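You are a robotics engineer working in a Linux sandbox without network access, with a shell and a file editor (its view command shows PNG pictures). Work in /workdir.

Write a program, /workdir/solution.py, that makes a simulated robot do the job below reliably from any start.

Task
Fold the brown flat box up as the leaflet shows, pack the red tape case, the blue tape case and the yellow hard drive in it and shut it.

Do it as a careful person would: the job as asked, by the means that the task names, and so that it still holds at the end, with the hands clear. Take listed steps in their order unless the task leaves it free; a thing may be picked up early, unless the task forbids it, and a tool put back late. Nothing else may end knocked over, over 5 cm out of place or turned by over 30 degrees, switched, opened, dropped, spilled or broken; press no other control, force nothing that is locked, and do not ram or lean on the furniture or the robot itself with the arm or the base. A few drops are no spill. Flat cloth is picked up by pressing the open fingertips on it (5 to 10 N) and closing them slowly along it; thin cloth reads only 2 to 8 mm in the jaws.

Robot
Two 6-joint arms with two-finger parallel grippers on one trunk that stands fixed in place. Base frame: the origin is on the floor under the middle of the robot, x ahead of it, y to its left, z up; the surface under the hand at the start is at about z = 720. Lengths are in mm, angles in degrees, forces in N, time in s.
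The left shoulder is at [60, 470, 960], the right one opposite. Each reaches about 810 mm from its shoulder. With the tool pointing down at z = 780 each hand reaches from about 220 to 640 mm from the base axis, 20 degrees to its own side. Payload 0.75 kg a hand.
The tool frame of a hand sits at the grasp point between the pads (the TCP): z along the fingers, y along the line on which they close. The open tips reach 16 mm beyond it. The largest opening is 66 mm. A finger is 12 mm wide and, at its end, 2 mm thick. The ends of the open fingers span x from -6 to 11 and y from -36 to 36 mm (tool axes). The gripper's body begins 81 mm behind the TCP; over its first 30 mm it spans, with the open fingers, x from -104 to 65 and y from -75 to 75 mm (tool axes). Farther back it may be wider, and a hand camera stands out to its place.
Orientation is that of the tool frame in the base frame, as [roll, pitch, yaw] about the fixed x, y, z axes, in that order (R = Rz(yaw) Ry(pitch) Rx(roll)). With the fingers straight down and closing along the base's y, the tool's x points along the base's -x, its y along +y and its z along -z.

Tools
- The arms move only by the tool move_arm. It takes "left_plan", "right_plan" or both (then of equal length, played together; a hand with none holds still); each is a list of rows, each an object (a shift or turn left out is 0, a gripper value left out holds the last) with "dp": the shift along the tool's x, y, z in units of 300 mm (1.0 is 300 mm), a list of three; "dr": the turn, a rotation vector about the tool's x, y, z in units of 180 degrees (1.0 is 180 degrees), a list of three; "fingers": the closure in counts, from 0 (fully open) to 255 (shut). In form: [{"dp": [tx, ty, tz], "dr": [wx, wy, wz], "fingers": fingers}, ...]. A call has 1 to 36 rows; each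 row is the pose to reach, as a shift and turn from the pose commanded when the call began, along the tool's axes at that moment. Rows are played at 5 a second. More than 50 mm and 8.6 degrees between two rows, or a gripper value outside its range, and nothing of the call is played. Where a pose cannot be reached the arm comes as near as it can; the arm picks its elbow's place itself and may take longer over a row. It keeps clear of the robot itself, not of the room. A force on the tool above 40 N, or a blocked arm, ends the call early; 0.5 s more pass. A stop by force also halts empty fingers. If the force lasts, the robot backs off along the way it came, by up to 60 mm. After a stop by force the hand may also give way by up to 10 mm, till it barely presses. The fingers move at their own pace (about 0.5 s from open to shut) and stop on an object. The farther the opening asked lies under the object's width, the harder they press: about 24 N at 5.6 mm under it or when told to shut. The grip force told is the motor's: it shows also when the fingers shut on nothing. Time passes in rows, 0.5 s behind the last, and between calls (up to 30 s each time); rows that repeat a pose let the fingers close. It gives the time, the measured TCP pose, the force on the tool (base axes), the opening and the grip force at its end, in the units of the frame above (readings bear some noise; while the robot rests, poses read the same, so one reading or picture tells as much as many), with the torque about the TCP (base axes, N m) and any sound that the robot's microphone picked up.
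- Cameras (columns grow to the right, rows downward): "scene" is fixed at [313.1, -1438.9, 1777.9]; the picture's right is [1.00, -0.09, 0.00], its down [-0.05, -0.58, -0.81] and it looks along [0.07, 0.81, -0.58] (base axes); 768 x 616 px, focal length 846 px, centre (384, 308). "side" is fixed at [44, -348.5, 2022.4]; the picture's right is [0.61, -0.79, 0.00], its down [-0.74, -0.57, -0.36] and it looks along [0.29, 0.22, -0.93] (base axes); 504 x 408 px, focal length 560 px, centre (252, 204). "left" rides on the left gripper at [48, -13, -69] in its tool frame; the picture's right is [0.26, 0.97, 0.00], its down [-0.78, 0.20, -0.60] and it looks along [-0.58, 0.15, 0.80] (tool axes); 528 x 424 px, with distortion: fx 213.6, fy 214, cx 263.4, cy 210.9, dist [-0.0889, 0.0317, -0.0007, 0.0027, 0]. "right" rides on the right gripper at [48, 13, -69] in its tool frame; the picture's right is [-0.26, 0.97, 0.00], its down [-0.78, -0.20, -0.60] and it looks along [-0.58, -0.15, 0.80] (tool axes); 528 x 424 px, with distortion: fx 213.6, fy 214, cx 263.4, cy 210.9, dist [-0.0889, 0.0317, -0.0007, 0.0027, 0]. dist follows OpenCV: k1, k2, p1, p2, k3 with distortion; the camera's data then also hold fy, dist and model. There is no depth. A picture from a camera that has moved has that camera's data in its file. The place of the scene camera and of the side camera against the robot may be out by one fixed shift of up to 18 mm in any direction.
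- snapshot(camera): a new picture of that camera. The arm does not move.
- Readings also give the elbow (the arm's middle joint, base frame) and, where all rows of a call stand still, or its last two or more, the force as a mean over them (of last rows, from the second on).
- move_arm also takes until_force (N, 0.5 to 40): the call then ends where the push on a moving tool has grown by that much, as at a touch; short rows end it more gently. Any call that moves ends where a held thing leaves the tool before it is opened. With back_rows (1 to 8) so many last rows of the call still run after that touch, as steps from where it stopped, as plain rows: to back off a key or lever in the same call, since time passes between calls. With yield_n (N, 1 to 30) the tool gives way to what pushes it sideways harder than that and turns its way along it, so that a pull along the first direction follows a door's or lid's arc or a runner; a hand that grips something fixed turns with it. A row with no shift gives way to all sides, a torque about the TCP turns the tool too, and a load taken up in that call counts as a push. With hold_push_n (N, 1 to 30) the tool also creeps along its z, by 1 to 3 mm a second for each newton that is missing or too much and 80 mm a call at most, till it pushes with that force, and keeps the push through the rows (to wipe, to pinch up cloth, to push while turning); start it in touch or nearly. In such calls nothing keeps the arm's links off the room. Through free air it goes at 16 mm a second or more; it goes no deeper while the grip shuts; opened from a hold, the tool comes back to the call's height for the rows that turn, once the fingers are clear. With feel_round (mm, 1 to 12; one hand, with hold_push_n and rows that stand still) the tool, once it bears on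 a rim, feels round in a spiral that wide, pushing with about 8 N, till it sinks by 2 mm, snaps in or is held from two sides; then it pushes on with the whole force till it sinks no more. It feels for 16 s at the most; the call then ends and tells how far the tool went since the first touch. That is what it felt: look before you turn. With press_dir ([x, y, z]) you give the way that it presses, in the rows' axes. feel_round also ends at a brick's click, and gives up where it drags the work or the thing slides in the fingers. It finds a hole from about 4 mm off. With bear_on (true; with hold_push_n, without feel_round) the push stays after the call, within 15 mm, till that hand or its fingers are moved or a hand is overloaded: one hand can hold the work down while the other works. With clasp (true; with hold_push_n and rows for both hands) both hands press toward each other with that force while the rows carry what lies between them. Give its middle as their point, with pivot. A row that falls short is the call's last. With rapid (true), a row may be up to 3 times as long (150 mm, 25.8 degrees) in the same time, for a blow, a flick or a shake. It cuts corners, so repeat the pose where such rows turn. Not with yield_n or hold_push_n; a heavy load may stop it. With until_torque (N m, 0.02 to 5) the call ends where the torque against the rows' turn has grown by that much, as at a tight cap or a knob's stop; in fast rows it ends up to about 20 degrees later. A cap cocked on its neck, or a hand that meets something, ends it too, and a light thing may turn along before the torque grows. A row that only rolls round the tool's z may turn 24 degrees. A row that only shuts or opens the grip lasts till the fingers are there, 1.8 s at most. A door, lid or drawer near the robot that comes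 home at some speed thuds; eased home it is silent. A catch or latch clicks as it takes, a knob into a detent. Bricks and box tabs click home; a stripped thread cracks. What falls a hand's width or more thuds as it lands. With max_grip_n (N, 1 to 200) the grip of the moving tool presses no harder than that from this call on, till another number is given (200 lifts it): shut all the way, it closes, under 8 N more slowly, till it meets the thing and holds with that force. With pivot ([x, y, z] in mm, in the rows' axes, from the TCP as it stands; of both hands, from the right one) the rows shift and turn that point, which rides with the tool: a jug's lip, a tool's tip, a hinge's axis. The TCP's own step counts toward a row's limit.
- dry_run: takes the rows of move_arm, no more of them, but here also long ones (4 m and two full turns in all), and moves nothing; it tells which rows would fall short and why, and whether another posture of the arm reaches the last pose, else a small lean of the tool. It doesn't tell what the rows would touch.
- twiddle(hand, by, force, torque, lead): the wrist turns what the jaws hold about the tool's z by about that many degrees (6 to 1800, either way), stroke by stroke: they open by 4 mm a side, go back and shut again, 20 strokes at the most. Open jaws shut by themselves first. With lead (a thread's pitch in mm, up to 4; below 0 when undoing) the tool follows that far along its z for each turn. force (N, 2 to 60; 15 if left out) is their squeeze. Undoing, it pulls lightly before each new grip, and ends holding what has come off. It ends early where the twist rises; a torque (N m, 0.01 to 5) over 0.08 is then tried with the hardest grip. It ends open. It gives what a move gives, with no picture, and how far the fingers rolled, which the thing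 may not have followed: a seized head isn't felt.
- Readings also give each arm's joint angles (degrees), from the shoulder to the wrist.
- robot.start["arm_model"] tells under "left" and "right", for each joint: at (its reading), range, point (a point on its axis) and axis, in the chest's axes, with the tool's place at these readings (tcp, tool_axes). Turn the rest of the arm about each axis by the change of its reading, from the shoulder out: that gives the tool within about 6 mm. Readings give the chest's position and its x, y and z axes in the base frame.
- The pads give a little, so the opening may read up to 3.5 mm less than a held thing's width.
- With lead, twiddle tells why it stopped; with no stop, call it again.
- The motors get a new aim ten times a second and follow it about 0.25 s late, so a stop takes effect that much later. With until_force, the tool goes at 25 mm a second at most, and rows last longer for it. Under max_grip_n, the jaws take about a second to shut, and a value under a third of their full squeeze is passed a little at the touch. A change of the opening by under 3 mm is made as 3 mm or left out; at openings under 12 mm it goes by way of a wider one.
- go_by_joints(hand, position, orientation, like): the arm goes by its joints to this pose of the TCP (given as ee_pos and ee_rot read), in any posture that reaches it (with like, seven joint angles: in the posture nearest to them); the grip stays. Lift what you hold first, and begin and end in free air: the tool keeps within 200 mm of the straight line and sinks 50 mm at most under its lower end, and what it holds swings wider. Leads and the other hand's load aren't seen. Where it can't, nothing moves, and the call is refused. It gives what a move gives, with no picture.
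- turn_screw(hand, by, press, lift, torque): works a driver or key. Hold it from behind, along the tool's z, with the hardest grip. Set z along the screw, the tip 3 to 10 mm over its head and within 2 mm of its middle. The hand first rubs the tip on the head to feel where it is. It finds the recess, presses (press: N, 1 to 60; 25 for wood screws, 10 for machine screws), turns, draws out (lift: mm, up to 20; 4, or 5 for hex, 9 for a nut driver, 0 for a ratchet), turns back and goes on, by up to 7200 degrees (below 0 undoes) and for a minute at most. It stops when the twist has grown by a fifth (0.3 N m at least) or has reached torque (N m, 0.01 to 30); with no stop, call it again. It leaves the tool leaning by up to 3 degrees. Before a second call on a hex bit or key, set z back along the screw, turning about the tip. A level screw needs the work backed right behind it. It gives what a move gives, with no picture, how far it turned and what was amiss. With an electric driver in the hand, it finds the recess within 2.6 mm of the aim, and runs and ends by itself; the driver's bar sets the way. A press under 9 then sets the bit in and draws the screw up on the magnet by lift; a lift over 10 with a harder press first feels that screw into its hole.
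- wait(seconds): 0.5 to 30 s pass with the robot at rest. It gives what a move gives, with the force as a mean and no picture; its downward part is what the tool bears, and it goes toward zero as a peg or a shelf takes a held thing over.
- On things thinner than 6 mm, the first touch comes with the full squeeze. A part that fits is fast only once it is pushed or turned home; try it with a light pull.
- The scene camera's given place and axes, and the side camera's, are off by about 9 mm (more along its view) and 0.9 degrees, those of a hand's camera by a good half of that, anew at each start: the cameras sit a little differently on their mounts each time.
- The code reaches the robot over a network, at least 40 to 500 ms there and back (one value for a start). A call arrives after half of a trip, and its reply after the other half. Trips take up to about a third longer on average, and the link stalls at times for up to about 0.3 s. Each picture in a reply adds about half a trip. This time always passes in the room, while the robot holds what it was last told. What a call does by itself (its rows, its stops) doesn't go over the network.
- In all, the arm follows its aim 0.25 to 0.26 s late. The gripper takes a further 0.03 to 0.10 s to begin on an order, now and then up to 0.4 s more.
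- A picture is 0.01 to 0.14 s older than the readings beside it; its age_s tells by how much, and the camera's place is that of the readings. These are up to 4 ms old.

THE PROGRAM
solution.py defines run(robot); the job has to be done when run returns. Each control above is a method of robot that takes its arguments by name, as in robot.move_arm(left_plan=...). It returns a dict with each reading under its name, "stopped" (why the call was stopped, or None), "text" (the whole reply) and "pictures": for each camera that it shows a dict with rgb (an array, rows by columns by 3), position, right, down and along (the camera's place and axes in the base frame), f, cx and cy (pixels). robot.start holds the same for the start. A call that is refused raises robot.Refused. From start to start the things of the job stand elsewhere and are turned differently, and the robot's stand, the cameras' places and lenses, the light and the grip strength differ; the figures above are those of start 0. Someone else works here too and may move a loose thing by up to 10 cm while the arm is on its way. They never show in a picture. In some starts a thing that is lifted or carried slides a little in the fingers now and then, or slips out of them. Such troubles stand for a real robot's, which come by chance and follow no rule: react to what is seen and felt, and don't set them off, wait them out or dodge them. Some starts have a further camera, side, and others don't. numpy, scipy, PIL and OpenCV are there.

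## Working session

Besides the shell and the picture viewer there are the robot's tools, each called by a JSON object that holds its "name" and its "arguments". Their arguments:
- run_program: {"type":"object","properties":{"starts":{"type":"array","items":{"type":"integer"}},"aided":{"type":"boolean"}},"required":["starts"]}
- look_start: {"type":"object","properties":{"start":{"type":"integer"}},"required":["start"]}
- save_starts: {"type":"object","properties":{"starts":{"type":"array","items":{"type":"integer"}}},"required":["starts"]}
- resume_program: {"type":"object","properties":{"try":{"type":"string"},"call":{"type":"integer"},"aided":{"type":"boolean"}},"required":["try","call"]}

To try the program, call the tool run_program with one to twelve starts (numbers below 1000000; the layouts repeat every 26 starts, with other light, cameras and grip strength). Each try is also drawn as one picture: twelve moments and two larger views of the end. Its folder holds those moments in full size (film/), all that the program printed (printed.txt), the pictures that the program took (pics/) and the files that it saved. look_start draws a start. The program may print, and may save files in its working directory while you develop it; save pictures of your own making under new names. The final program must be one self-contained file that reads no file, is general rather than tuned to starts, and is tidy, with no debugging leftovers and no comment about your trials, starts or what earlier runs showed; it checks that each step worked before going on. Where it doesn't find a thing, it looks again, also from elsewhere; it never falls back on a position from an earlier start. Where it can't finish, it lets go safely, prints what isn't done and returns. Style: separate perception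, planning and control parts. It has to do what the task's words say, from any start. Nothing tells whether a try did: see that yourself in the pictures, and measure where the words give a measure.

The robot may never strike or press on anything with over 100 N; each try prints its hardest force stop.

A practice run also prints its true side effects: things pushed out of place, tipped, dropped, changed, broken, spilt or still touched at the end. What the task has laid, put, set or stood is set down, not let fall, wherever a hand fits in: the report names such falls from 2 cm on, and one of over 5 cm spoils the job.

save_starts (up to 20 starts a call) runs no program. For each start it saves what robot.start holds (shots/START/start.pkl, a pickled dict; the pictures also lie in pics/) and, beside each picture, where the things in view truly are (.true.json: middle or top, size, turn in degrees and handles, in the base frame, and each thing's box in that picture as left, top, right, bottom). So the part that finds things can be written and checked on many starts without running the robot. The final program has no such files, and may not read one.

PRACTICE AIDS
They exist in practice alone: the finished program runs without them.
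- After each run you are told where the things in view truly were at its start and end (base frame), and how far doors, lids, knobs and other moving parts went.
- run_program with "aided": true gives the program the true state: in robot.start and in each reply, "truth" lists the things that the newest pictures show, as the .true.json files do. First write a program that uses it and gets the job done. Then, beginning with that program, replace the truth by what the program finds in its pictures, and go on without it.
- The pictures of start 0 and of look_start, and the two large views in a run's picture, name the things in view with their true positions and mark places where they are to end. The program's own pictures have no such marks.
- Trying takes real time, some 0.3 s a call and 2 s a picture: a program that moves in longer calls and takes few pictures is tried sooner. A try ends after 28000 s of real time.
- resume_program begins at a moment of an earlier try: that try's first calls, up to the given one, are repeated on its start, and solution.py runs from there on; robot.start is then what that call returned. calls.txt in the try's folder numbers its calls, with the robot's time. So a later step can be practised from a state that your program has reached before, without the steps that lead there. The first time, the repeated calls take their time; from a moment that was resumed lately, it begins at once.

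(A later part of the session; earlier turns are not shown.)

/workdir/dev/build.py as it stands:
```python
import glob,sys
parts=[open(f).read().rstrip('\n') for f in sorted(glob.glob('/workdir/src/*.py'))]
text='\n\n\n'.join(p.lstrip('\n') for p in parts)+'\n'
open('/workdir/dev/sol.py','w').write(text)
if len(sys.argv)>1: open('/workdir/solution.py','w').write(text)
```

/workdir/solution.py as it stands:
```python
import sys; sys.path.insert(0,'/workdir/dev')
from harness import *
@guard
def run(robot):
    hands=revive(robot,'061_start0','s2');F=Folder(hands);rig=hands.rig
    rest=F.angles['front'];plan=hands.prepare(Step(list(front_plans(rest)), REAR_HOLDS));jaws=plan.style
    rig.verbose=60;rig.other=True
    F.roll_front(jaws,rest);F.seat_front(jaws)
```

```bash
cd /workdir/src; cat 70_hands.py 90_run.py 85_pack.py
```

```text
class Hands:
    """The moves that all steps share: going to the work, landing, holding the box down and sliding it."""

    def __init__(self, rig, eyes, scene):
        self.rig, self.eyes, self.scene = rig, eyes, scene
        self.arms = rig.arms
        self.hold = None        # the plan of the hand that holds the box down

    def on_box(self, keys):
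        return [key.moved(self.scene.box) for key in keys]

    def travel(self, side, q, item=None):
        arm = self.arms[side]
        if np.abs(q - arm.aim - arm.offset).max() > 1.5:
            for stop in route(side, arm.joints, q, arm.gap, self.scene, self.arms[OTHER[side]].shape, item):
                self.rig.jump(side, stop)

    def park(self, side):
        self.travel(side, joints_for(side, PARK[side]))

    def clear_of(self, choice):
        """Parks the other hand if it is idle and in the way of a plan."""
        other = OTHER[choice.plan.side]
        if not (self.hold and self.hold.side == other) and choice.shape.distance_to_arm(self.arms[other].shape) < 55:
            self.park(other)

    def go_to(self, choice, item=None):
        """Takes a hand to where its plan hovers."""
        self.clear_of(choice)
        self.travel(choice.plan.side, choice.joints[0], item)

    def land(self, side, key, press=0.0, within=1.5):
        """Comes down on a key from where the hand hovers."""
        if abs(key.gap - self.arms[side].wanted_gap) > 6:
            self.rig.grip(side, key.gap, rows=2)
        self.rig.follow(side, [key.above(HOVER), key.above(8)], step=20, max_grip_n=200)
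        self.rig.settle(side, within)
        self.rig.follow(side, [key.above(4), key] + [key.pressing(press)] * (press > 0), step=4)

    def rise(self, side, gap=None, height=HOVER):
        key = self.arms[side].key.above(0)
        free = key._replace(gap=key.gap if gap is None else gap)
        self.rig.follow(side, [key, key.above(3), free.above(6), free.above(12), free.above(height)], step=20, max_grip_n=200)

    def let_go(self):
        if self.hold:
            side, self.hold = self.hold.side, None
            self.rise(side, height=HOVER + 15)

    def recover(self):
        """After a mishap: frees the hands and looks again."""
        self.come_free()
        self.inspect()

    def retire(self):
        """Frees the hands and takes them away from the work."""
        for move in (self.come_free, lambda: self.park("left"), lambda: self.park("right")):
            try:
                move()
            except Mishap as mishap:
                print(f"clearing the hands: {mishap}")

    def come_free(self):
        """Opens the hands that are low, and lifts them."""
        self.hold = None
        for side, arm in self.arms.items():
            height = TABLE + 90 - apply(arm.pose, TIP)[2]
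            if height > 0:
                self.rise(side, min(arm.gap + 14, OPEN) if arm.gap > 2 else 0.0, max(height, 15))

    def spares_hold(self, choice):
        return not self.hold or (choice.plan.side != self.hold.side and choice.shape.distance_to_arm(self.arms[self.hold.side].shape) > 25)

    def look_round(self, target, creases, read):
        """Looks at a point of the box's frame, from one place after another, until the views can be read."""
        views, been = [], []
        for _ in range(4):
            shunned = np.vstack([*been, self.arms[self.hold.side].shape.hand if self.hold else np.zeros((0, 3))])
            plans = self.with_travel(view_plans(self.scene, target, creases, shunned))
            choice = next(filter(self.spares_hold, Options(plans, self.scene).ranked(self.scene)), None)
            if choice:
                self.go_to(choice)
                if self.arms[choice.plan.side].gap < OPEN - 12:
                    self.rig.grip(choice.plan.side, OPEN, rows=1)
                been.append(apply(self.scene.box, choice.plan.style))
            views += self.eyes.views_of(apply(self.scene.box, target))
            if read(views):
                return True
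            if not choice or len(been) > 1:
                self.let_go()
        return False

    def inspect(self, *touched):
        """Measures the box's place and its creases, above all those that were just worked on."""
        if not self.look_round(middle_of(self.scene, touched), touched, lambda views: self.eyes.study_box(views, touched)):
            print("the pictures leave doubt about the box")

    def find_item(self, name):
        """Measures where an item lies; if it is not where it was, looks all over the table."""
        scene = self.scene
        last = [apply(inv(scene.box), scene.items[name][:3, 3])] if name in scene.items else []
        for target in last + [[0, y, 0] for y in (-300, -100, 150)]:
            if self.look_round(np.array(target), (), lambda views: self.eyes.place_item(name, views)):
                return
        raise Stuck(f"the {name} is not to be seen")

    def with_travel(self, plans):
        """The same plans, dearer by the way that each hand has to go."""
        def way(plan):
            distance, angle = apart(self.arms[plan.side].pose, self.scene.box @ plan.keys[0].pose)
            return min(distance / 150 + angle / 30, 3.0)
        return [plan._replace(cost=plan.cost + way(plan)) for plan in plans]

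    def pick(self, step, needed=0.0):
        """Picks the plans of a step, keeping the present hold if it will do. None if there are none."""
        step = step._replace(work=self.with_travel(step.plans(self.scene)))
        keeping = any(plan is self.hold for plan in step.hold)
        return (keeping and Chooser(step._replace(hold=[self.hold]), self.scene).pick(self.scene, 3)
                or Chooser(step, self.scene).pick(self.scene, needed))

    def prepare(self, step, *later):
        """Makes room for a step, and if it can for later ones too; sets the holding hand and brings the working
        one over its work. Gives that hand's plan."""
        moves, looks = 0, 0
        while moves < 5 and looks < 5:
            pick = self.pick(step, SCANT)
            if not pick or pick.room < (2 if moves == 0 else 0 if moves < 3 else SCANT):
                if later and self.make_room([step, *later]) or self.make_room([step]) or not pick and self.make_room([step], SCANT):
                    moves += 1
                    continue
            if not pick:
                raise OutOfReach("no hand can get at the work")
            planned, looks = self.scene.pose_of(step.item), looks + 1
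            if not (pick.hold and pick.hold.plan is self.hold):
                self.let_go()
                if pick.hold and not self.take_hold(pick.hold, planned, looks > 2):
                    continue
            if self.arrive(pick.work, planned, step.item, looks > 2):
                return pick.work.plan
            self.let_go()
        raise Mishap("things do not stay where they are seen")

    def arrive(self, choice, planned, item=None, trusting=False):
        """Takes a hand over its work and looks. Tells whether the box, or the item, is still where it was.

        If the box cannot be made out from there, it is looked at from elsewhere, unless that has just been done.
        """
        self.go_to(choice, item)
        views = self.eyes.views_of(apply(self.arms[choice.plan.side].pose, TIP + [0, 0, HOVER]))
        if item and not self.eyes.place_item(item, views) and not trusting:
            self.find_item(item)
            return False
        if not item and not self.eyes.check_box(views) and not trusting:
            self.inspect()
            return False
        distance, angle = apart(planned, self.scene.pose_of(item))
        return distance < 14 and angle < (8 if item else 4)

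    def take_hold(self, choice, planned, trusting):
        if not self.arrive(choice, planned, trusting=trusting):
            return False
        self.land(choice.plan.side, self.on_box(choice.plan.keys)[-1], press=HOLD, within=4)
        self.hold = choice.plan
        return True

    def make_room(self, steps, least=0.0):
        """Slides the box to the nearest place that leaves these steps enough room. Tells whether there is one."""
        grips = list(wall_grip_plans(self.scene))
        found = better_place(self.scene, steps, self.with_travel(grips or FLOOR_HANDLES), bool(grips), least)
        if found:
            way, choice = found
            self.let_go()
            if self.arrive(choice, self.scene.box):
                self.slide_box(choice.plan.side, choice.plan.keys[1], way, press=0 if grips else HOLD)
        return bool(found)

    def slide_box(self, side, key, way, press):
        self.land(side, key.moved(self.scene.box), press=press, within=3)
        if not press:
            self.rig.grip(side, 0)
        self.rig.follow(side, [key.pressing(press).moved(lying(place)) for place in way], step=16, turn=4, fingers=False)
        self.scene.move_box(lying(way[-1]))
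        self.rig.grip(side, key.gap, rows=2)
        self.rise(side)
        self.inspect()


FLOOR_HANDLES = [plan for plan in hold_plans([(0, 0), (60, 0)]) if plan.cost < 3.5]


class Worker:
    """What the parts of the job share."""

    def __init__(self, hands):
        self.hands, self.rig, self.eyes, self.scene = hands, hands.rig, hands.eyes, hands.scene
        self.angles = hands.scene.angles

    def until(self, done, attempt, what, tries):
        """Repeats an attempt until the pictures show that it is done."""
        for _ in range(tries):
            if done():
                return
            try:
                attempt()
            except Mishap as mishap:
                print(f"{what}: {mishap}")
                self.hands.recover()
        if not done():
            raise Stuck(f"could not {what}")


class Surveyor(Worker):
    """The first look round: it calibrates arms and cameras on the flat blank, and finds the other things."""

    def survey(self):
        self.mapped = False
        self.until(lambda: self.mapped, self.attempt, "make out the flat box", 3)
        for name in ITEM_SIZES:
            if name not in self.scene.items:
                self.hands.find_item(name)

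    def attempt(self):
        hands, eyes = self.hands, self.eyes
        found = eyes.find_blank()
        for side in SIDES:
            hands.park(side)
        if not found:
            return eyes.begin_survey()
        eyes.calibrate_by(*eyes.fixed)
        eyes.find_leaflet()
        for side in SIDES:
            for choice in survey_choices(self.scene, side, 7):
                hands.travel(side, choice.joints[0])
                eyes.calibrate_by(side)
            hands.park(side)
        eyes.calibrate_by(*eyes.fixed)
        if not eyes.blank_stayed() or not eyes.calibrated():
            return eyes.begin_survey()
        eyes.map_table()
        self.mapped = True
def job(hands):
    """The steps of the job, in their order."""
    folder = Folder(hands)
    return {"look round": Surveyor(hands).survey, "fold the sides up": folder.fold_sides,
            "turn the ears in": folder.fold_ears, "lock the front wall": folder.close_front,
            "bend the lid's flaps": folder.crease_lid_flaps, "square the back ears": folder.square_back_ears,
            "raise the back wall": folder.raise_lid, "pack the box": Packer(hands).pack, "shut the box": folder.shut}


def run(robot):
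    rig, scene = Rig(robot), Scene()
    hands = Hands(rig, Eyes(rig, scene, robot.start), scene)
    steps = job(hands)
    try:
        for what, step in list(steps.items()):
            step()
            del steps[what]
        print("The box is folded, packed and shut.")
    except (Stuck, Mishap) as trouble:
        print(f"Stopped: {trouble}. Not done: {', '.join(steps)}.")
    hands.retire()
class Packer(Worker):
    """Lays the three items side by side on the floor of the box."""

    def pack(self):
        *cases, drive = ITEM_SIZES
        for name, x in reversed(list(zip(cases, SLOTS))):
            self.until(lambda: self.lies_in_box(name) and self.corners(name)[:, 0].dot([x] * 4) > 140 * abs(x),
                       lambda: self.bring(name, x), f"pack the {name}", 6)
        self.until(lambda: self.lies_in_box(drive), lambda: self.bring_between(drive, cases), f"pack the {drive}", 6)
        for name in cases:
            self.hands.find_item(name)
            self.until(lambda: np.abs(self.corners(name)[:, 0]).max() < WING_ROOM, lambda: self.draw_in(name), f"draw the {name} in", 4)

    def corners(self, name):
        """The corners of an item's underside, in the box's frame."""
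        length, width, _ = ITEM_SIZES[name]
        return apply(inv(self.scene.box) @ self.scene.items[name], grid((-0.5, 0.5), (-0.5, 0.5), [0]) * [length, width, 0])

    def lies_in_box(self, name):
        corners = self.corners(name)
        lengthwise = np.ptp(corners[:, 0]) < ITEM_SIZES[name][1] + 22
        return lengthwise and (np.abs(corners - [0, PACKED_Y, CARD]) < [95, 66, 5]).all()

    def lane(self, cases):
        """The middle and the width of the free strip between the tape cases."""
        high, low = self.corners(cases[0])[:, 0].min(), self.corners(cases[1])[:, 0].max()
        return (high + low) / 2, high - low

    def bring_between(self, name, cases):
        if self.lane(cases)[1] < SPREAD + 9 and name not in self.scene.packed:
            self.spread()
        self.bring(name, self.lane(cases)[0])

    def spread(self):
        plan = self.hands.prepare(Step(list(spread_plans())))
        self.hands.land(plan.side, self.hands.on_box(plan.keys)[-1]._replace(gap=0.0))
        for gap in (28, 40, SPREAD):
            self.rig.grip(plan.side, gap, rows=2)
        self.hands.rise(plan.side, 38)
        for name in list(self.scene.packed):
            self.hands.find_item(name)

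    def bring(self, name, x):
        hands, rig, scene, width = self.hands, self.rig, self.scene, ITEM_SIZES[name][1]
        goal = lying([x, PACKED_Y, 90], CARD)
        try:
            plan = hands.prepare(Step(lambda there: list(carry_plans(there, name, goal)), item=name))
        except OutOfReach:
            return self.draw_nearer(name)
        side, (grip, turn), arm = plan.side, plan.style, rig.arms[plan.side]
        turn += wrap(place_of(scene.box @ goal)[2] - place_of(scene.items[name])[2] - turn, 180)
        way = [Key(T @ grip, 0.0) for T in carrying_way(scene.items[name], scene.box @ goal, turn)]
        hands.land(side, way[0]._replace(gap=OPEN))
        rig.grip(side, 0, rows=4)
        self.check_hold(arm, name)
        rig.follow(side, way[1:-1], step=14, fingers=False, carrying=True)
        self.check_hold(arm, name)
        self.eyes.check_box(self.eyes.views_of(scene.box[:3, 3]))
        end = scene.box @ goal @ pose(R=rz(180 * round((place_of(way[-1].pose @ inv(grip))[2] - place_of(scene.box @ goal)[2]) / 180)))
        key = Key(end @ grip, 0.0)
        rig.follow(side, [key.above(56), key.above(22)], fingers=False, carrying=True)
        rig.settle(side, 1.5)
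        rig.follow(side, [key.above(6), key.pressing(2)], step=6, fingers=False, carrying=True)
        scene.items[name] = end
        scene.packed[:] = {*scene.packed, name}
        rig.grip(side, width + 5)
        hands.rise(side, height=HOVER + 10)
        hands.find_item(name)

    def draw_nearer(self, name):
        shift = nearer_place(self.scene, name)
        if shift is None:
            raise OutOfReach(f"the {name} cannot be drawn nearer")
        self.drag(name, shift)

    def draw_in(self, name):
        outermost = max(self.corners(name)[:, 0], key=abs)
        self.drag(name, self.scene.box[:3, 0] * (np.sign(outermost) * (WING_ROOM - 7) - outermost))

    def drag(self, name, shift):
        hands, scene = self.hands, self.scene
        planned, box = scene.items[name], scene.box
        plan = hands.prepare(Step(lambda there: list(drag_plans(there, name, shift)), item=name))
        start, end = (key.moved(pose(scene.items[name][:3, 3] - planned[:3, 3]) @ box) for key in plan.keys[1:3])
        hands.land(plan.side, start, press=DRAG, within=3)
        self.rig.follow(plan.side, [end.pressing(DRAG)], step=6)
        scene.items[name] = pose(shift) @ scene.items[name]
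        hands.rise(plan.side)
        hands.find_item(name)

    @staticmethod
    def check_hold(arm, name):
        if abs(arm.gap - ITEM_SIZES[name][1] + 1.5) > 5:
            raise Mishap(f"the {name} is not in the hand")
```

```bash
cd /workdir/src; cat 80_fold.py
```

```text
# ======================================================================================================
# The job
# ======================================================================================================

SQUEEZE, EDGE_PINCH = 8, 11
PINCH_DEPTHS = {"side": 4.0, "top": 4.0, "wing": 5.0, "tuck": 6.0}     # a flat flap is held by jaws so much narrower
SETTING = 8.0       # seconds for which a crease is held bent, so that it springs back less


LOCKED = {"front": 88.5, "top": 84.0, "inner": 95.0, **dict.fromkeys(["left side", "right side", "left front ear", "right front ear"], 90.0)}
SPRUNG = {"front": 45.0, "top": 72.0, "inner": 37.0}


def spring_back(angle):
    """Where a crease comes to rest after it has been bent to this angle."""
    return max(0.62 * angle - 8, 0.0)


class Folder(Worker):
    """The folding steps of the leaflet."""

    # ---- sides, wings and the tuck flap

    def fold_flap(self, name, goal, end):
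        def attempt():
            plan = self.hands.prepare(Step(list(flap_plans(name, self.scene.bend(name), end))))
            self.roll_flap(plan.side, plan.style, name, end)
            self.hands.inspect(name)

        self.until(lambda: self.scene.bend(name) >= goal, attempt, f"fold the {name} up", 9)

    def fold_sides(self):
        for name in ("right side", "left side"):
            self.fold_flap(name, 85, 160)

    def crease_lid_flaps(self):
        """The wings and the tuck flap are bent while the lid lies flat, where a finger can hold it down."""
        for name in ("right wing", "left wing"):
            self.fold_flap(name, 87, 150)
        self.fold_flap("tuck", 45, 100)
        self.scene.fast.update(["right wing", "left wing", "tuck"])

    def roll_flap(self, side, jaws, name, end):
        arm, length, rest = self.rig.arms[side], flap_length(name), max(self.scene.bend(name), 0.0)
        start = flap_start(jaws, length, rest)
        self.hands.land(side, start.moved(self.scene.box), press=9 if rest <= FLAT else 14)
        try:
            roll = flap_roll(jaws, length, rest, start.gap - 5, end)
            if rest <= FLAT:
                self.lift_flat_flap(side, jaws, name, rest)
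            else:
                self.turn_raised_flap(side, roll)
            self.expect(name, max(spring_back(max(roll)), rest), max(roll))
        except Mishap as mishap:
            print(f"the {name}: {mishap}")
        arm.wanted_gap = arm.gap
        if arm.gap > 14 or rest > FLAT:
            self.release_flap(side, jaws)
        self.hands.rise(side)

    def release_flap(self, side, jaws):
        """Hands that still have the flap between their fingers would take the box along, so this is seen through."""
        arm = self.rig.arms[side]
        for _ in range(3):
            try:
                keys = flap_release(jaws, inv(self.scene.box) @ arm.pose, min(arm.gap, OPEN))
                return self.rig.follow(side, self.hands.on_box(keys), max_grip_n=200)
            except Mishap as mishap:
                print(f"letting a flap go: {mishap}")
                arm.wanted_gap = arm.gap

    def expect(self, name, bend, furthest):
        """Notes where a flap should have come to rest. The ears of a side that was laid on the floor stand out."""
        self.angles[name] += bend - self.scene.bend(name)
        if furthest > 140:
            self.angles.update({ear: -25.0 for ear in EARS if PANELS[ear].parent == name})

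    def lift_flat_flap(self, side, jaws, name, rest):
        """The jaws feel for the edge gently, and then keep their opening, so that they cannot snap shut."""
        arm, length = self.rig.arms[side], flap_length(name)
        self.rig.grip(side, 0, force=EDGE_PINCH, rows=1)
        if arm.gap < length - 5:
            raise Mishap("the finger missed the edge")
        keys = self.hands.on_box(flap_roll(jaws, length, rest, arm.gap, 180).values())
        out = (self.scene.box @ jaws.crease)[:3, 0]
        shift = pose(out * ((apply(arm.pose, TIP) - apply(keys[0].pose, TIP)) @ out))
        self.scene.box, keys = shift @ self.scene.box, [key.moved(shift) for key in keys]
        self.rig.follow(side, keys[:2], turn=3, fingers=False)
        if arm.gap < length - 6:
            raise Mishap("the edge slipped")
        arm.wanted_gap = arm.gap - PINCH_DEPTHS[name.split()[-1]]
        self.rig.follow(side, keys[2:], turn=9, fingers=False, max_grip_n=200)

    def turn_raised_flap(self, side, roll):
        tight = lambda low, high, by: self.hands.on_box([key._replace(gap=key.gap - by) for angle, key in roll.items()
                                                         if low <= angle < high])
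        self.rig.follow(side, tight(0, 113, 5), turn=5, max_grip_n=SQUEEZE)
        if max(roll) >= 113:
            self.rig.follow(side, tight(113, 180, 2.5), max_grip_n=200)
            self.rig.call("wait", seconds=SETTING)

    # ---- the ears

    def ear_step(self, name):
        return Step(list(ear_plans(name, self.ear_start(name))), HOLDS + FRONT_HOLDS)

    def ear_start(self, name):
        """An angle that is safely outside an ear. A side wall that leans out takes the ear's top along."""
        lean = max(90 - self.angles[PANELS[name].parent], 0)
        return self.angles[name] - np.interp(self.angles[name], [0, 40], [20 + lean, 14])

    def fold_ears(self):
        def attempt():
            plan = self.hands.prepare(*(self.ear_step(ear) for ear in ears[ears.index(name):]))
            way = lambda *span: self.hands.on_box(ear_way(name, plan.style, np.linspace(*span)))
            keys = way(self.ear_start(name), EAR_END, 14)
            self.rig.grip(plan.side, keys[0].gap, rows=1)
            self.rig.follow(plan.side, [keys[0].above(HOVER + 10), keys[0].above(15)], step=20)
            self.rig.follow(plan.side, keys, dwell=10)
            back = way(EAR_END, 62, 5)
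            self.rig.follow(plan.side, back + [back[-1].above(HOVER + 10)], step=20)
            self.angles[name] = 78.0
            self.hands.inspect(name)

        ears = sorted(EARS, key=lambda name: "front" in name)
        for name in ears:
            self.until(lambda: self.angles[name] >= 62, attempt, f"turn the {name} in", 4)
        self.hands.let_go()

    # ---- the front

    def front_rolled(self):
        return self.angles["front"] > 80 and self.scene.bend("top") > 160

    def close_front(self):
        """The front holds only once its tabs have clicked home."""
        def attempt():
            if self.front_rolled():
                jaws = self.hands.prepare(Step(list(front_plans(28)), REAR_HOLDS)).style
                self.rig.follow("left", [Squeeze.of(jaws).down[0].moved(self.scene.box).above(HOVER + 10)], step=20)
            else:
                self.fold_flap("top", 56, 122)
                self.until(lambda: self.angles["front"] >= 16, self.lift_front, "lift the front wall", 3)
                jaws = self.hands.prepare(Step(list(front_plans(self.angles["front"])), REAR_HOLDS)).style
                self.roll_front(jaws, self.angles["front"])
            self.seat_front(jaws)
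            self.hands.inspect("front", "top", "inner")

        self.rig.heard = ""
        self.until(lambda: self.front_rolled() and "click" in self.rig.heard, attempt, "lock the front wall", 7)
        self.angles.update(LOCKED)
        self.scene.fast.update(LOCKED)

    def lift_front(self):
        top = self.scene.bend("top")
        jaws = self.hands.prepare(Step(list(front_lift_plans(top)), REAR_HOLDS), Step(list(front_plans(28)), REAR_HOLDS)).style
        keys = self.hands.on_box(front_lift(jaws, top))
        self.rig.grip("left", keys[0].gap, rows=1)
        self.rig.follow("left", [backed_off(keys[0], 60), keys[0]], step=15)
        self.rig.grip("left", 0)
        self.rig.follow("left", keys[1:] + keys[-1:] * 5 + [keys[4], backed_off(keys[3], 0)], step=8, fingers=False)
        self.rig.grip("left", 34, rows=2)
        self.rig.follow("left", [backed_off(keys[3], 50)], step=20, fingers=False)
        self.angles["front"] = 28.0
        self.hands.inspect("front", "top")

    def roll_front(self, jaws, rest):
        keys = self.hands.on_box(front_raise(jaws, rest) + front_roll(jaws))
        self.rig.grip("left", OPEN, rows=1)
        self.rig.follow("left", keys[:2], step=20)
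        self.rig.settle("left", 2.0)
        self.rig.follow("left", keys[2:], step=8)

    def seat_front(self, jaws):
        hands, rig, side = self.hands, self.rig, "left"
        for height in (9, 7, 11):
            squeeze = Squeeze.of(jaws, height)
            rig.follow(side, hands.on_box(squeeze.down), step=4, dwell=1)
            rig.settle(side, 2.5)
            rig.follow(side, hands.on_box(squeeze.shut), step=3, dwell=3)
            for _ in range(5):
                if 11 < rig.arms[side].gap < 25:
                    rig.follow(side, hands.on_box(squeeze.rock), step=4, dwell=2)
            if rig.arms[side].gap <= 11:
                break
            rig.follow(side, [rig.arms[side].key.above(0)])
            rig.grip(side, 40, rows=2)
        rig.follow(side, hands.on_box(squeeze.seat), step=4, dwell=2)
        rig.grip(side, 0, force=12)
        self.angles.update(LOCKED if "click" in rig.heard else SPRUNG)
        rig.follow(side, [rig.arms[side].key.above(2)])
        rig.grip(side, 30, rows=2)
        hands.rise(side, 30)

    # ---- the back wall and the lid

    def square_back_ears(self):
        def attempt():
            plan = self.hands.prepare(Step(list(ear_squaring_plans(name, self.angles[name])), HOLDS))
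            way = lambda *span: self.hands.on_box(ear_squaring(name, plan.style, np.linspace(*span)))
            end = next(ends)
            keys = way(self.angles[name] - 16, end, 10)
            self.hands.land(plan.side, keys[0], within=2)
            self.rig.follow(plan.side, keys[1:])
            self.rig.settle(plan.side, 2)
            back = way(end, 76, 6)
            self.rig.follow(plan.side, back + [back[-1].above(HOVER)], step=20)
            self.angles[name] = 92.0
            self.hands.inspect(name)

        for name in ("right back ear", "left back ear"):
            ends = iter(SQUARE_END + np.array([0, 5, 8]))
            self.until(lambda: self.angles[name] >= 85, attempt, f"square the {name}", 3)

    def raise_lid(self):
        def attempt():
            rest = self.angles["back"]
            plan = self.hands.prepare(Step(list(lid_lift_plans(rest)), HOLDS))
            side, end = plan.side, plan.style[3]
            way = lambda *span: self.hands.on_box(lid_lift(plan.style, np.linspace(*span)))
            first = way(rest, rest, 1)[0]._replace(push=NO_PUSH)
            self.rig.grip(side, first.gap, rows=1)
            self.rig.follow(side, [backed_off(first, HOVER), first], step=20)
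            self.rig.grip(side, 0, force=16)
            self.rig.follow(side, way(rest, end, 12)[1:], step=20, fingers=False, dwell=10)
            back = [key._replace(push=NO_PUSH) for key in way(end, spring_back(end), 5)]
            self.rig.follow(side, back, step=20, fingers=False)
            self.rig.grip(side, first.gap, rows=2)
            self.rig.follow(side, [backed_off(back[-1], 45)], step=20)
            self.angles["back"] = spring_back(end)
            self.hands.inspect("back", "lid")

        self.until(lambda: self.angles["back"] > 25, attempt, "raise the back wall", 3)
        self.hands.let_go()

    def lid_turn(self):
        return self.angles["back"] + self.angles["lid"]

    def shut(self):
        attempt = lambda: self.press_lid() if self.lid_turn() > AJAR + 4 else self.lower_lid()
        self.until(lambda: self.lid_turn() > 176, attempt, "shut the lid", 5)

    def lower_lid(self):
        hands, rig, rest, right = self.hands, self.rig, self.lid_turn(), self.rig.arms["right"]
        jaws = hands.prepare(Step(list(lid_sweep_plans(rest)), list(stop_plans(self.angles["tuck"])))).style
        way = lambda *span: hands.on_box(lid_sweep(jaws, np.linspace(*span)))
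        keys, plan, stop = way(rest - 22, 142, 16), hands.hold, rig.arms["left"].key.above(0)
        rig.grip("right", 0, rows=1)
        rig.follow("right", [backed_off(keys[0], 110), keys[0].above(0), *keys[1:]], step=15)
        hands.hold = None
        rig.follow("left", [stop, stop.above(4), backed_off(stop.above(4), 70)], step=20)
        aim = AJAR - 6
        for _ in range(4):
            rig.follow("right", way(aim, aim, 1), step=4)
            turn = turn_under(jaws, inv(self.scene.box) @ right.pose, right.gap)
            if AJAR - 7 < turn < AJAR + 2:
                break
            aim += AJAR - 3 - turn
        self.angles.update(back=90.0, lid=turn - 90)
        print("turn", turn)
        self.tuck_in(plan.style, jaws)

    def tuck_in(self, jaws, sweeping):
        """The left hand bends the tuck flap in against the right one, and takes the lid down with it."""
        rig, rest, turn, box = self.rig, self.angles["tuck"], self.lid_turn(), self.scene.box
        left, right, across, extra = rig.arms["left"], rig.arms["right"], box[:3, 1], 0.0
        backstop = right.key

        def push(*keys, **options):
            keys = [key.moved(pose(across * extra) @ box) for key in keys]
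            stops = [backstop._replace(push=-across * (key.push @ across) - 3 * UP) for key in keys]
            rig.follow_both({"left": keys, "right": stops}, step=5, **options)

        clear = on_tuck(jaws, turn, rest - 30, 16).moved(box)
        rig.grip("left", clear.gap, rows=1)
        rig.follow("left", [backed_off(clear, 30), clear], step=20)
        rig.settle("left", 2.5)
        push(on_tuck(jaws, turn, rest, 16), on_tuck(jaws, turn, (rest + TUCK_IN) / 2, 16, (-9, -3)),
             on_tuck(jaws, AJAR, TUCK_IN, 0, (-11, -3)), dwell=2)
        for _ in range(3):
            short = (right.miss - left.miss) @ across - extra
            print("short", short)
            if short < 2.5:
                break
            extra += short
            push(on_tuck(jaws, AJAR, TUCK_IN, 0, (-11, -3)))
        for _ in range(3):
            push(on_tuck(jaws, TUCKED, TUCK_IN, 0, (-11, -6)))
            if left.miss[2] < 7:
                break
            extra += 4
            push(on_tuck(jaws, AJAR, TUCK_IN, 0, (-11, -3)))
        key, home = left.key.above(0), on_shut_lid(jaws).moved(box)
        behind = self.hands.on_box(lid_sweep(sweeping, [TUCKED - 3]))[0]
        rig.follow_both({"left": [key.above(2), backed_off(key.above(2), 34)], "right": [backstop.above(0), behind]})
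        rig.grip("left", 0)
        rig.follow("left", [home.above(42), home.above(24)], step=20)
        rig.follow("left", [home.above(12).pressing(6), home.pressing(12)], step=5)
        rig.call("wait", seconds=30)
        rig.follow("right", [right.key.above(0), backed_off(right.key, 45)])
        self.release_lid("left")

    def release_lid(self, side):
        self.hands.rise(side)
        self.angles.update(back=88.0, lid=91.0, tuck=88.0)
        self.hands.inspect("back", "lid", "tuck")

    def press_lid(self):
        plan = self.hands.prepare(Step(list(lid_press_plans())))
        key = self.hands.on_box(plan.keys)[-1]
        self.rig.grip(plan.side, 0, rows=1)
        self.rig.follow(plan.side, [key.above(HOVER + 25), key.above(35)], step=20)
        self.rig.follow(plan.side, [key.above(20).pressing(6), key.pressing(14)], step=5)
        self.rig.call("wait", seconds=20)
        self.release_lid(plan.side)


HOLDS = list(hold_plans([(0, 0), (0, -40), (0, 45), (45, 0), (-45, 0), (50, -35), (-50, -35)]))
FRONT_HOLDS = [plan._replace(cost=plan.cost + 5) for plan in hold_plans([(0, -98), (0, -145), (50, -145), (-50, -145)], ["left"])]
REAR_HOLDS = list(hold_plans([(0, 30), (0, 48), (40, 40), (-40, 40)], ["right"]))
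```

```bash
cd /workdir/src; cat 45_eyes.py
```

```text
# ======================================================================================================
# Perception: calibration, and keeping the scene up to date
# ======================================================================================================

def camera_pose(picture):
    u, _, vt = np.linalg.svd(np.array([picture["right"], picture["down"], picture["along"]], float).T)
    return pose(picture["position"], u @ vt)


class Calibration:
    """The joints' offsets and the cameras' mounts, fitted to pictures of the flat blank together with its place."""

    def __init__(self, start):
        self.mounts = {name: (inv(read_pose(start, name)) if name in SIDES else np.eye(4)) @ camera_pose(picture)
                       for name, picture in start["pictures"].items()}
        self.rows = {key: row for row, key in enumerate([*self.mounts, *(side + " joints" for side in SIDES)])}
        self.spread = np.array([np.repeat([3.5, 0.35] if name in SIDES else [12, 0.7], 3) for name in self.mounts] + [[1.5] * 6] * 2)
        self.errors, self.sightings = np.zeros(self.spread.shape), []

    def offset(self, side):
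        return self.errors[self.rows[side + " joints"]]

    def count(self, camera):
        return sum(name == camera for name, *_ in self.sightings)

    def camera(self, name, joints):
        mount = self.mounts[name] @ shift_of(self.errors[self.rows[name]])
        return tool_pose(name, joints[name] + self.offset(name)) @ mount if name in SIDES else mount

    def add(self, name, joints, seen, information):
        """Takes in a camera's pose in the blank's frame, as fitted to one picture."""
        covariance = np.linalg.inv(information + 1e-6 * np.eye(6)) + np.diag(np.repeat([0.5, 0.1] if name in SIDES else [0.3, 0.02], 3) ** 2)
        self.sightings.append((name, joints, seen, np.linalg.cholesky(np.linalg.inv(covariance)).T))

    def solve(self, box):
        """Gives the pose of the blank, from a guess."""
        def misfits(x):
            self.errors = x[3:].reshape(-1, 6)
            return np.concatenate([(self.errors / self.spread).ravel()] + [
                weight @ numbers_of(inv(lying(x[:3]) @ seen) @ self.camera(name, joints)) for name, joints, seen, weight in self.sightings])

        x = least_squares(misfits, np.concatenate([place_of(box), self.errors.ravel()]), loss="soft_l1", f_scale=2.0).x
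        self.errors = x[3:].reshape(-1, 6)
        return lying(x[:3])


class Shot(NamedTuple):
    """A picture, with the read joint angles and openings of both arms."""
    name: str
    picture: dict
    joints: dict
    gaps: dict


class Eyes:
    """Takes pictures and writes what they show into the scene."""

    def __init__(self, rig, scene, start):
        self.rig, self.scene, self.calibration = rig, scene, Calibration(start)
        self.survey = [self.shot(name, picture) for name, picture in start["pictures"].items()]
        self.fixed = [name for name in start["pictures"] if name not in SIDES]
        self.greys = {name: [] for name in start["pictures"]}
        self.last_angles = np.zeros(len(CREASES))
        for shot in self.survey:
            self.learn_grey(shot)

    def shot(self, name, picture=None):
        picture, arms = picture or self.rig.picture(name), self.rig.arms
        return Shot(name, picture, {side: arms[side].q for side in SIDES}, {side: arms[side].gap for side in SIDES})

    def view(self, shot):
        grey = np.median(self.greys[shot.name] or [np.zeros(2)], 0)
        view = View(shot.name, shot.picture, self.calibration.camera(shot.name, shot.joints), grey)
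        solids = [block.corners for block in (STAND, self.scene.bystanders.get("leaflet", STAND))]
        for side in SIDES:
            solids += arm_solids(side, shot.joints[side] + self.calibration.offset(side), shot.gaps[side])[:2 if side == shot.name else None]
        view.hide(solids, 9 if shot.name in SIDES else 4)
        return view

    def views_of(self, point):
        """New views from the fixed cameras, and from the hands' cameras that face a point."""
        joints = {side: arm.q for side, arm in self.rig.arms.items()}
        def faces(side):
            local = apply(inv(self.calibration.camera(side, joints)), point)
            return np.linalg.norm(local) < min(1.9 * local[2], 480) and local[1] < 0.5 * local[2]
        return [self.view(self.shot(name)) for name in [*filter(faces, SIDES), *filter(self.calibration.count, self.fixed)]]

    # ---- the first look round

    def begin_survey(self):
        """Forgets the pictures so far, and starts again from new ones."""
        self.survey, self.calibration.sightings = [self.shot(name) for name in self.calibration.mounts], []

    def learn_grey(self, shot):
        """Notes the tint that a camera gives the table, which is the least warm of the large things on it."""
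        view = self.view(shot)
        pixels = view.project(grid(range(230, 700, 10), range(-500, 350, 10), [TABLE]))
        pixels = pixels[view.sample(view.known * view.lit, pixels) > 0.95].astype(int)
        if len(pixels) > 200:
            tints = view.tint[pixels[:, 1], pixels[:, 0]] + np.median(self.greys[shot.name] or [np.zeros(2)], 0)
            self.greys[shot.name].append(np.median(tints[np.argsort(tints.sum(1))][len(tints) // 20:len(tints) * 2 // 5], 0))

    def find_blank(self):
        """Searches the whole table for the flat blank and for the leaflet. Tells whether the blank is there."""
        views, shape, x = [self.view(shot) for shot in self.survey], BoxShape(), BoxShape.numbers(Scene())
        x[:3] = 450, -100, 180
        self.scene.box = lying(search(shape.probes(x, views, 14), x[:3], (220, 400, 180), (15, 15, 7.5), play=2)[0])
        self.find_leaflet()
        seen = [self.calibrate(shot) for shot in self.survey]
        self.find_leaflet()
        return any(seen)

    def find_leaflet(self):
        self.scene.bystanders.pop("leaflet", None)
        if leaflet := find_leaflet([self.view(shot) for shot in self.survey], place_of(self.scene.box)):
            self.scene.bystanders["leaflet"] = leaflet

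    def sight_blank(self, shot):
        """The pose of a picture's camera in the blank's frame, and the fit that gave it."""
        view, shape = self.view(shot), BoxShape()
        x, _ = find_box(shape, [view], BoxShape.numbers(self.scene), (54, 54, 8) if shot.name in SIDES else (135, 135, 8))
        view.slack = np.repeat([30, 5] if shot.name in SIDES else [20, 1], 3)
        found = fit(shape, [view], x, np.full(len(x), 1e-3), (16, 10, 6, 3, 2))
        return inv(lying(x[:3])) @ found.cameras[0], found

    def calibrate(self, shot):
        """Improves the calibration by a picture of the flat blank. Tells whether the picture showed it."""
        seen, found = self.sight_blank(shot)
        if found.found < max(50, 0.55 * found.sought):
            return False
        self.calibration.add(shot.name, shot.joints, seen, found.information[-6:, -6:])
        self.scene.box = self.calibration.solve(self.scene.box)
        for side, arm in self.rig.arms.items():
            arm.offset = self.calibration.offset(side)
        self.learn_grey(shot)
        return True

    def calibrate_by(self, *cameras):
        for name in cameras:
            self.survey.append(self.shot(name))
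            self.calibrate(self.survey[-1])

    def calibrated(self):
        return all(self.calibration.count(side) >= 4 for side in SIDES)

    def blank_stayed(self):
        """Whether the blank lies in the same place in all pictures from each fixed camera."""
        for name in self.fixed:
            views, x = [self.view(shot) for shot in self.survey if shot.name == name], BoxShape.numbers(self.scene)
            places = [x[:3] for x, score in (find_box(BoxShape(), [view], x, (110, 110, 24)) for view in views) if score > 25]
            if places and np.ptp(places, axis=0).max() > 7:
                return False
        return True

    def map_table(self):
        """Places the leaflet, the items and the other things from all the pictures of the look round."""
        self.survey = [shot for shot in self.survey if self.calibration.count(shot.name)]
        self.find_leaflet()
        views = [self.view(shot) for shot in self.survey]
        self.scene.bystanders["clutter"] = find_clutter(views, self.scene.panel_blocks(PANELS))
        for name in ITEM_SIZES:
            self.place_item(name, views)

    # ---- the box

    def check_box(self, views):
        """Measures the box's place. Tells whether the views show it folded as it was."""
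        found = locate_box(views, BoxShape.numbers(self.scene), NAMES)
        if found:
            self.scene.move_box(lying(found.x[:3]))
        self.found = found
        return bool(found)

    def study_box(self, views, touched):
        """Measures the box's place and its creases. Tells whether the views leave no doubt about those touched."""
        scene, x = self.scene, BoxShape.numbers(self.scene)
        scene.worked |= {name for name in CREASES for other in touched if other in (name, PANELS[name].parent) or name == PANELS[other].parent}
        found = locate_box(views, x, [name for name in NAMES if name not in carried_by(*touched)]) or locate_box(views, x, NAMES)
        self.found = found
        if not found:
            return False
        shares = (0, 0.5, 1) if len(touched) > 1 else (0,)
        guesses = [np.concatenate([found.x[:3], x[3:] + (self.last_angles - x[3:]) * share]) for share in shares]
        loose = (scene.worked - scene.fast).union(touched)
        x, lead = read_creases(seen_by(views, found), guesses, touched, loose)
        found = fit(BoxShape(), views, x, np.array([3, 3, 1] + [6 if name in loose else 0.1 for name in CREASES]), (4, 2, 2))
        scene.move_box(lying(found.x[:3]))
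        scene.angles.update(zip(CREASES, found.x[3:]))
        self.last_angles = found.x[3:]
        self.found, self.lead = found, lead
        return lead > 3

    # ---- the items

    def place_item(self, name, views):
        """Finds an item near where it was, or else anywhere on the table. Tells whether the views show it."""
        if name in self.scene.packed:
            self.check_box(views)
        scene, shape = self.scene, ItemShape(name, BoxShape.poses(BoxShape.numbers(self.scene)))
        areas = [(place_of(scene.items[name])[:2], (40, 40))] if name in scene.items else []
        for middle, spans in areas + [((470, -40), (280, 500))]:
            fits = []
            for yaw in (0, 90):
                place, _ = search(shape.probes(views, 7), [*middle, yaw], (*spans, 30), (10, 10, 30))
                place, _ = search(shape.probes(views, 3), place, (12, 12, 24), (3, 3, 4))
                fits.append(fit(shape, views, np.array([*place, TABLE + 7, 0, 0]), np.array([10, 10, 8, 8, 3, 3]), (9, 5, 3, 2)))
            found = max(fits, key=lambda found: found.merit)
            within = (np.abs(apply(inv(scene.box), [*found.x[:2], TABLE])[:2]) < [100, 75]).all()
            support = TABLE + (CARD if within else BOARD * (found.x[3] > TABLE + 4))
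            level = fit(shape, views, np.array([*found.x[:3], support, 0, 0]), np.array([10, 10, 8, 0.3, 0.2, 0.2]), (9, 5, 3, 2))
            found = level if level.merit > found.merit - 0.25 * found.sought else found
            colour = max(view.sample(view.colours[shape.colour], view.project(apply(shape.poses(found.x)[0], shape.top))).mean() for view in views)
            if found.found > max(25, 0.55 * found.sought) and colour > 0.15:
                scene.items[name] = shape.poses(found.x)[0]
                scene.packed[:] = [other for other in scene.packed if other != name] + [name] * bool(within)
                return True
        return False
```

```bash
cd /workdir/dev; python3 build.py x; cd ..; python3 -c "
import solution" && wc solution.py; cat dev/why.py dev/dry.py; cat dev/lr.sh
```

```text
  2766  15816 132084 solution.py
"""why a step finds no plan"""
from pv import *
def parts(ch,S,item=None):
    w=ch.joints;sh=ch.shape;P=np.vstack(sh);rad=LINK_RADIUS*(np.arange(len(P))>=len(sh.fingers)+len(sh.palm));ends=np.minimum(w-JOINT_RANGE[:,0],JOINT_RANGE[:,1]-w).min(0)
    d={'end%d'%ends.argmin():2*(ends.min()-4.5),'elbow':w[:,2].min()-30,'wrist':np.abs(w[:,4]).min()-11,'stand':(STAND.distance(P)-rad).min()-15,'table':4*(sh.palm[:,2].min()-TABLE-3.5)}
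    for k,b in S.obstacles().items():
        if k!=item: d[k[:4]]=(b.distance(P)-rad)[len(sh.fingers) if item and k=='clutter' else 0:].min()-6
    if ch.plan.avoid: d['panels']=3*(min(b.distance(sh.hand).min() for b in S.panel_blocks(ch.plan.avoid))-6)
    return '%s c%.1f '%(ch.plan.side[0],ch.plan.cost)+' '.join('%s %.0f'%kv for kv in d.items() if kv[1]<8)
def explain(step,S):
    p=Chooser(step,S).pick(S,-40)
    if not p: return 'none'
    return 'room %.0f work %s | hold %s'%(p.room,parts(p.work,S,step.item),parts(p.hold,S) if p.hold else '')
def survey_places(step,S,turning=True,every=7,top=5):
    W=list(ways_for_box(S,turning));C=Chooser(step,S);out=[];P=np.array([w[-1] for w,c in W]).reshape(-1,3)
    print('reachable',len(W),P.min(0,initial=999).round(),P.max(0,initial=-999).round(),'here',place_of(S.box).round(),explain(step,S))
    for w,c in W[::max(every,len(W)//150)]:
        p=C.pick(replace(S,box=lying(w[-1])),-12)
        if p: out.append((p.room,c,w[-1]))
    print(' feasible',sum(r>0.5 for r,*_ in out),'of',len(W[::max(every,len(W)//150)]))
    for r,c,p in sorted(out,key=lambda o:-o[0])[:top]: print('  ',p.round(),'cost %.1f'%c,explain(step,replace(S,box=lying(p))))
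def stop(a): return pickle.load(open('/tmp/stop%s.pkl'%a,'rb')) if a.isdigit() else pickle.load(open('/workdir/runs/%s.pkl'%a,'rb')).scene
def carry(S,name,x): goal=lying([x,PACKED_Y,90],CARD);return Step(lambda there:list(carry_plans(there,name,goal)),item=name)
"""kinematic dry run of the whole job on the 26 layouts"""
from pv import *
import os,multiprocessing as mp,io,contextlib
def scene_of(n):
    f='/workdir/shots/%d/scene.pkl'%n
    if not os.path.exists(f):
        E=start_eyes(n);E.find_blank();T=layout(n);b=T['brown flat box'];B=lying([*b['centre'][:2],b['yaw']])
        D=B@inv(E.scene.box);cam=E.calibration.camera;E.calibration.camera=lambda k,q:D@cam(k,q);E.scene.box=B
        L=E.scene.bystanders['leaflet'];E.survey=[s for s in E.survey if s.name!='left'];E.map_table();S=E.scene;S.bystanders['leaflet']=L._replace(pose=D@L.pose)
        C=S.bystanders['clutter'];w=T.get('small work board') or T['blue tape case'];W=Block(lying([*w['centre'][:2],w['yaw']],726),np.array([71,131,6.]))
        ij=np.indices(C.room.shape).transpose(1,2,0)*C.PITCH+C.corner;P=np.dstack([ij,np.full(C.room.shape,726)])
        taken=(W.distance(P)<0)|((C.room==0)&(apply(inv(B),P)[...,1]>250)&(P[...,0]>330))
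        S.bystanders['clutter']=Clutter(C.corner,cv2.distanceTransform(1-taken.astype('u1'),cv2.DIST_L2,5)*C.PITCH)
        for k in ITEM_SIZES:
            if k in T: S.items[k]=lying([*T[k]['centre'][:2],T[k]['yaw']],732)
        pickle.dump(S,open(f,'wb'))
    S=pickle.load(open(f,'rb'));S.worked=set();S.fast=set();return S
class Ideal:
    class Refused(Exception): pass
    def __init__(s,n):
        s.q={k:joints_for(k,PARK[k]) for k in SIDES};s.cmd={k:PARK[k] for k in SIDES};s.gap={k:66. for k in SIDES};s.t=0;s.start=s.reply();s.thing=lambda:0
    def reply(s):
        r={'stopped':None,'text':'','t':s.t}
        for k in SIDES:
            q=s.q[k]+droop(k,s.q[k])[0];T=tool_pose(k,q);r.update({k+'_ee_pos':T[:3,3],k+'_ee_rot':Rotation.from_matrix(T[:3,:3]).as_euler('xyz',degrees=True),k+'_joint angles':np.insert(q,2,0),k+'_contact_force':[0,0,0],k+'_finger_gap':s.gap[k]})
        return r
    def move_arm(s,left_plan=None,right_plan=None,**kw):
        for k,rows in (('left',left_plan),('right',right_plan)):
            T0=s.cmd[k]
            for r in rows or ():
                s.cmd[k]=T0@pose(np.array(r['dp'])*300,from_rotvec(np.array(r['dr'])*180));q=joints_for(k,s.cmd[k],s.q[k])
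                if q is None or (q<JOINT_RANGE[:,0]-1).any() or (q>JOINT_RANGE[:,1]+1.5).any(): print('  command out of range',k,q)
                else: s.q[k]=q
                s.gap[k]=66*(1-r['fingers']/255)
                if s.gap[k]<1:
                    f=sys._getframe()
                    while f:
                        if f.f_code.co_name=='lift_flat_flap': s.gap[k]=f.f_locals['length']+5
                        if f.f_code.co_name=='bring' and 'arm' in f.f_locals: s.gap[k]=f.f_locals['width']
                        f=f.f_back
        s.t+=.2*len(left_plan or right_plan)+.8;r=s.reply();r['text']='heard: click, click';return r
    def go_by_joints(s,hand,position,orientation,like):
        s.q[hand]=np.delete(like,2);s.cmd[hand]=tool_pose(hand,s.q[hand]);s.t+=2.5;return s.reply()
    def wait(s,seconds): s.t+=seconds;return s.reply()
class Blind:
    def __init__(s,scene): s.scene=scene
    def views_of(s,p): return []
    def check_box(s,v): return True
    def study_box(s,v,touched):
        A=s.scene.angles
        for n in touched:
            if A[n]>80 and n.endswith(('side','wing')): A[n]=94
            if n=='top' and 55<A[n]<80: A[n]=70
            if n=='back' and 25<A[n]<60: A[n]=28
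            if n=='front' and len(touched)==3: A.update(LOCKED)
            if n.endswith('side') and A[n]>80: A.update({e:-40. for e in EARS if PANELS[e].parent==n})
        return True
    def place_item(s,name,v):
        S=s.scene;p=apply(inv(S.box),S.items[name][:3,3])
        if (np.abs(p[:2])<[100,75]).all():
            if name not in S.packed: S.packed.append(name)
            elif 'tape' in name: S.items[name]=S.box@lying([60*np.sign(p[0]),3,90],3)
        return True
class Told(Hands):
    def prepare(s,*a):
        r=super().prepare(*a);p=s.pick(a[0],SCANT)
        if p and p.room<0: print(' room%.0f'%p.room,end='')
        return r
    def slide_box(s,side,key,way,press):
        print(' %s>%d,%d,%d'%(side[0],*way[-1][:2],way[-1][2]%360),end='');super().slide_box(side,key,way,press)
def dry(n,first=1,last=9,S=None,verbose=False):
    out=io.StringIO();t=time.time()
    with contextlib.redirect_stdout(sys.stdout if verbose else out):
        S=S or scene_of(n);R=Ideal(n);hands=Told(Rig(R),Blind(S),S);ok=True
        for what,step in list(job(hands).items())[first:last]:
            print('\n '+what.split()[-1],end=':')
            try: step()
            except (Stuck,Mishap) as e: print('STOP',e);ok=False;pickle.dump(S,open('/tmp/stop%d.pkl'%n,'wb'));break
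            except Exception: traceback.print_exc(file=sys.stdout);ok=False;break
    lines=[l for l in out.getvalue().split('\n') if l.strip() and not l.endswith(':') and not l.startswith(('short','turn'))]
    return '%2d %s sim %.0f cpu %.0f'%(n,'ok' if ok else 'FAIL',R.t,time.time()-t)+'|'.join(dict.fromkeys(lines))[:900]
if __name__=='__main__':
    for o in mp.Pool(2).imap(dry,[int(a) for a in sys.argv[1:]] or range(26)): print(o,flush=True)
#!/bin/bash
# the last run's log, compact
r=$(ls /workdir/runs | tail -1); echo $r $(date +%T); grep -a -v '^ *$' /workdir/runs/$r/printed.txt | sed 's/ *$//; s/; the commanded.*//; s/ o\[.*\]F\[\(.*\) \(.*\) \([-0-9]*\)\]/ h\3/; s/stopped in row/row/; s/ hand): the held thing left the tool/) slip/' | cut -c1-${1:-160} | tr '\n' '|'; echo
```

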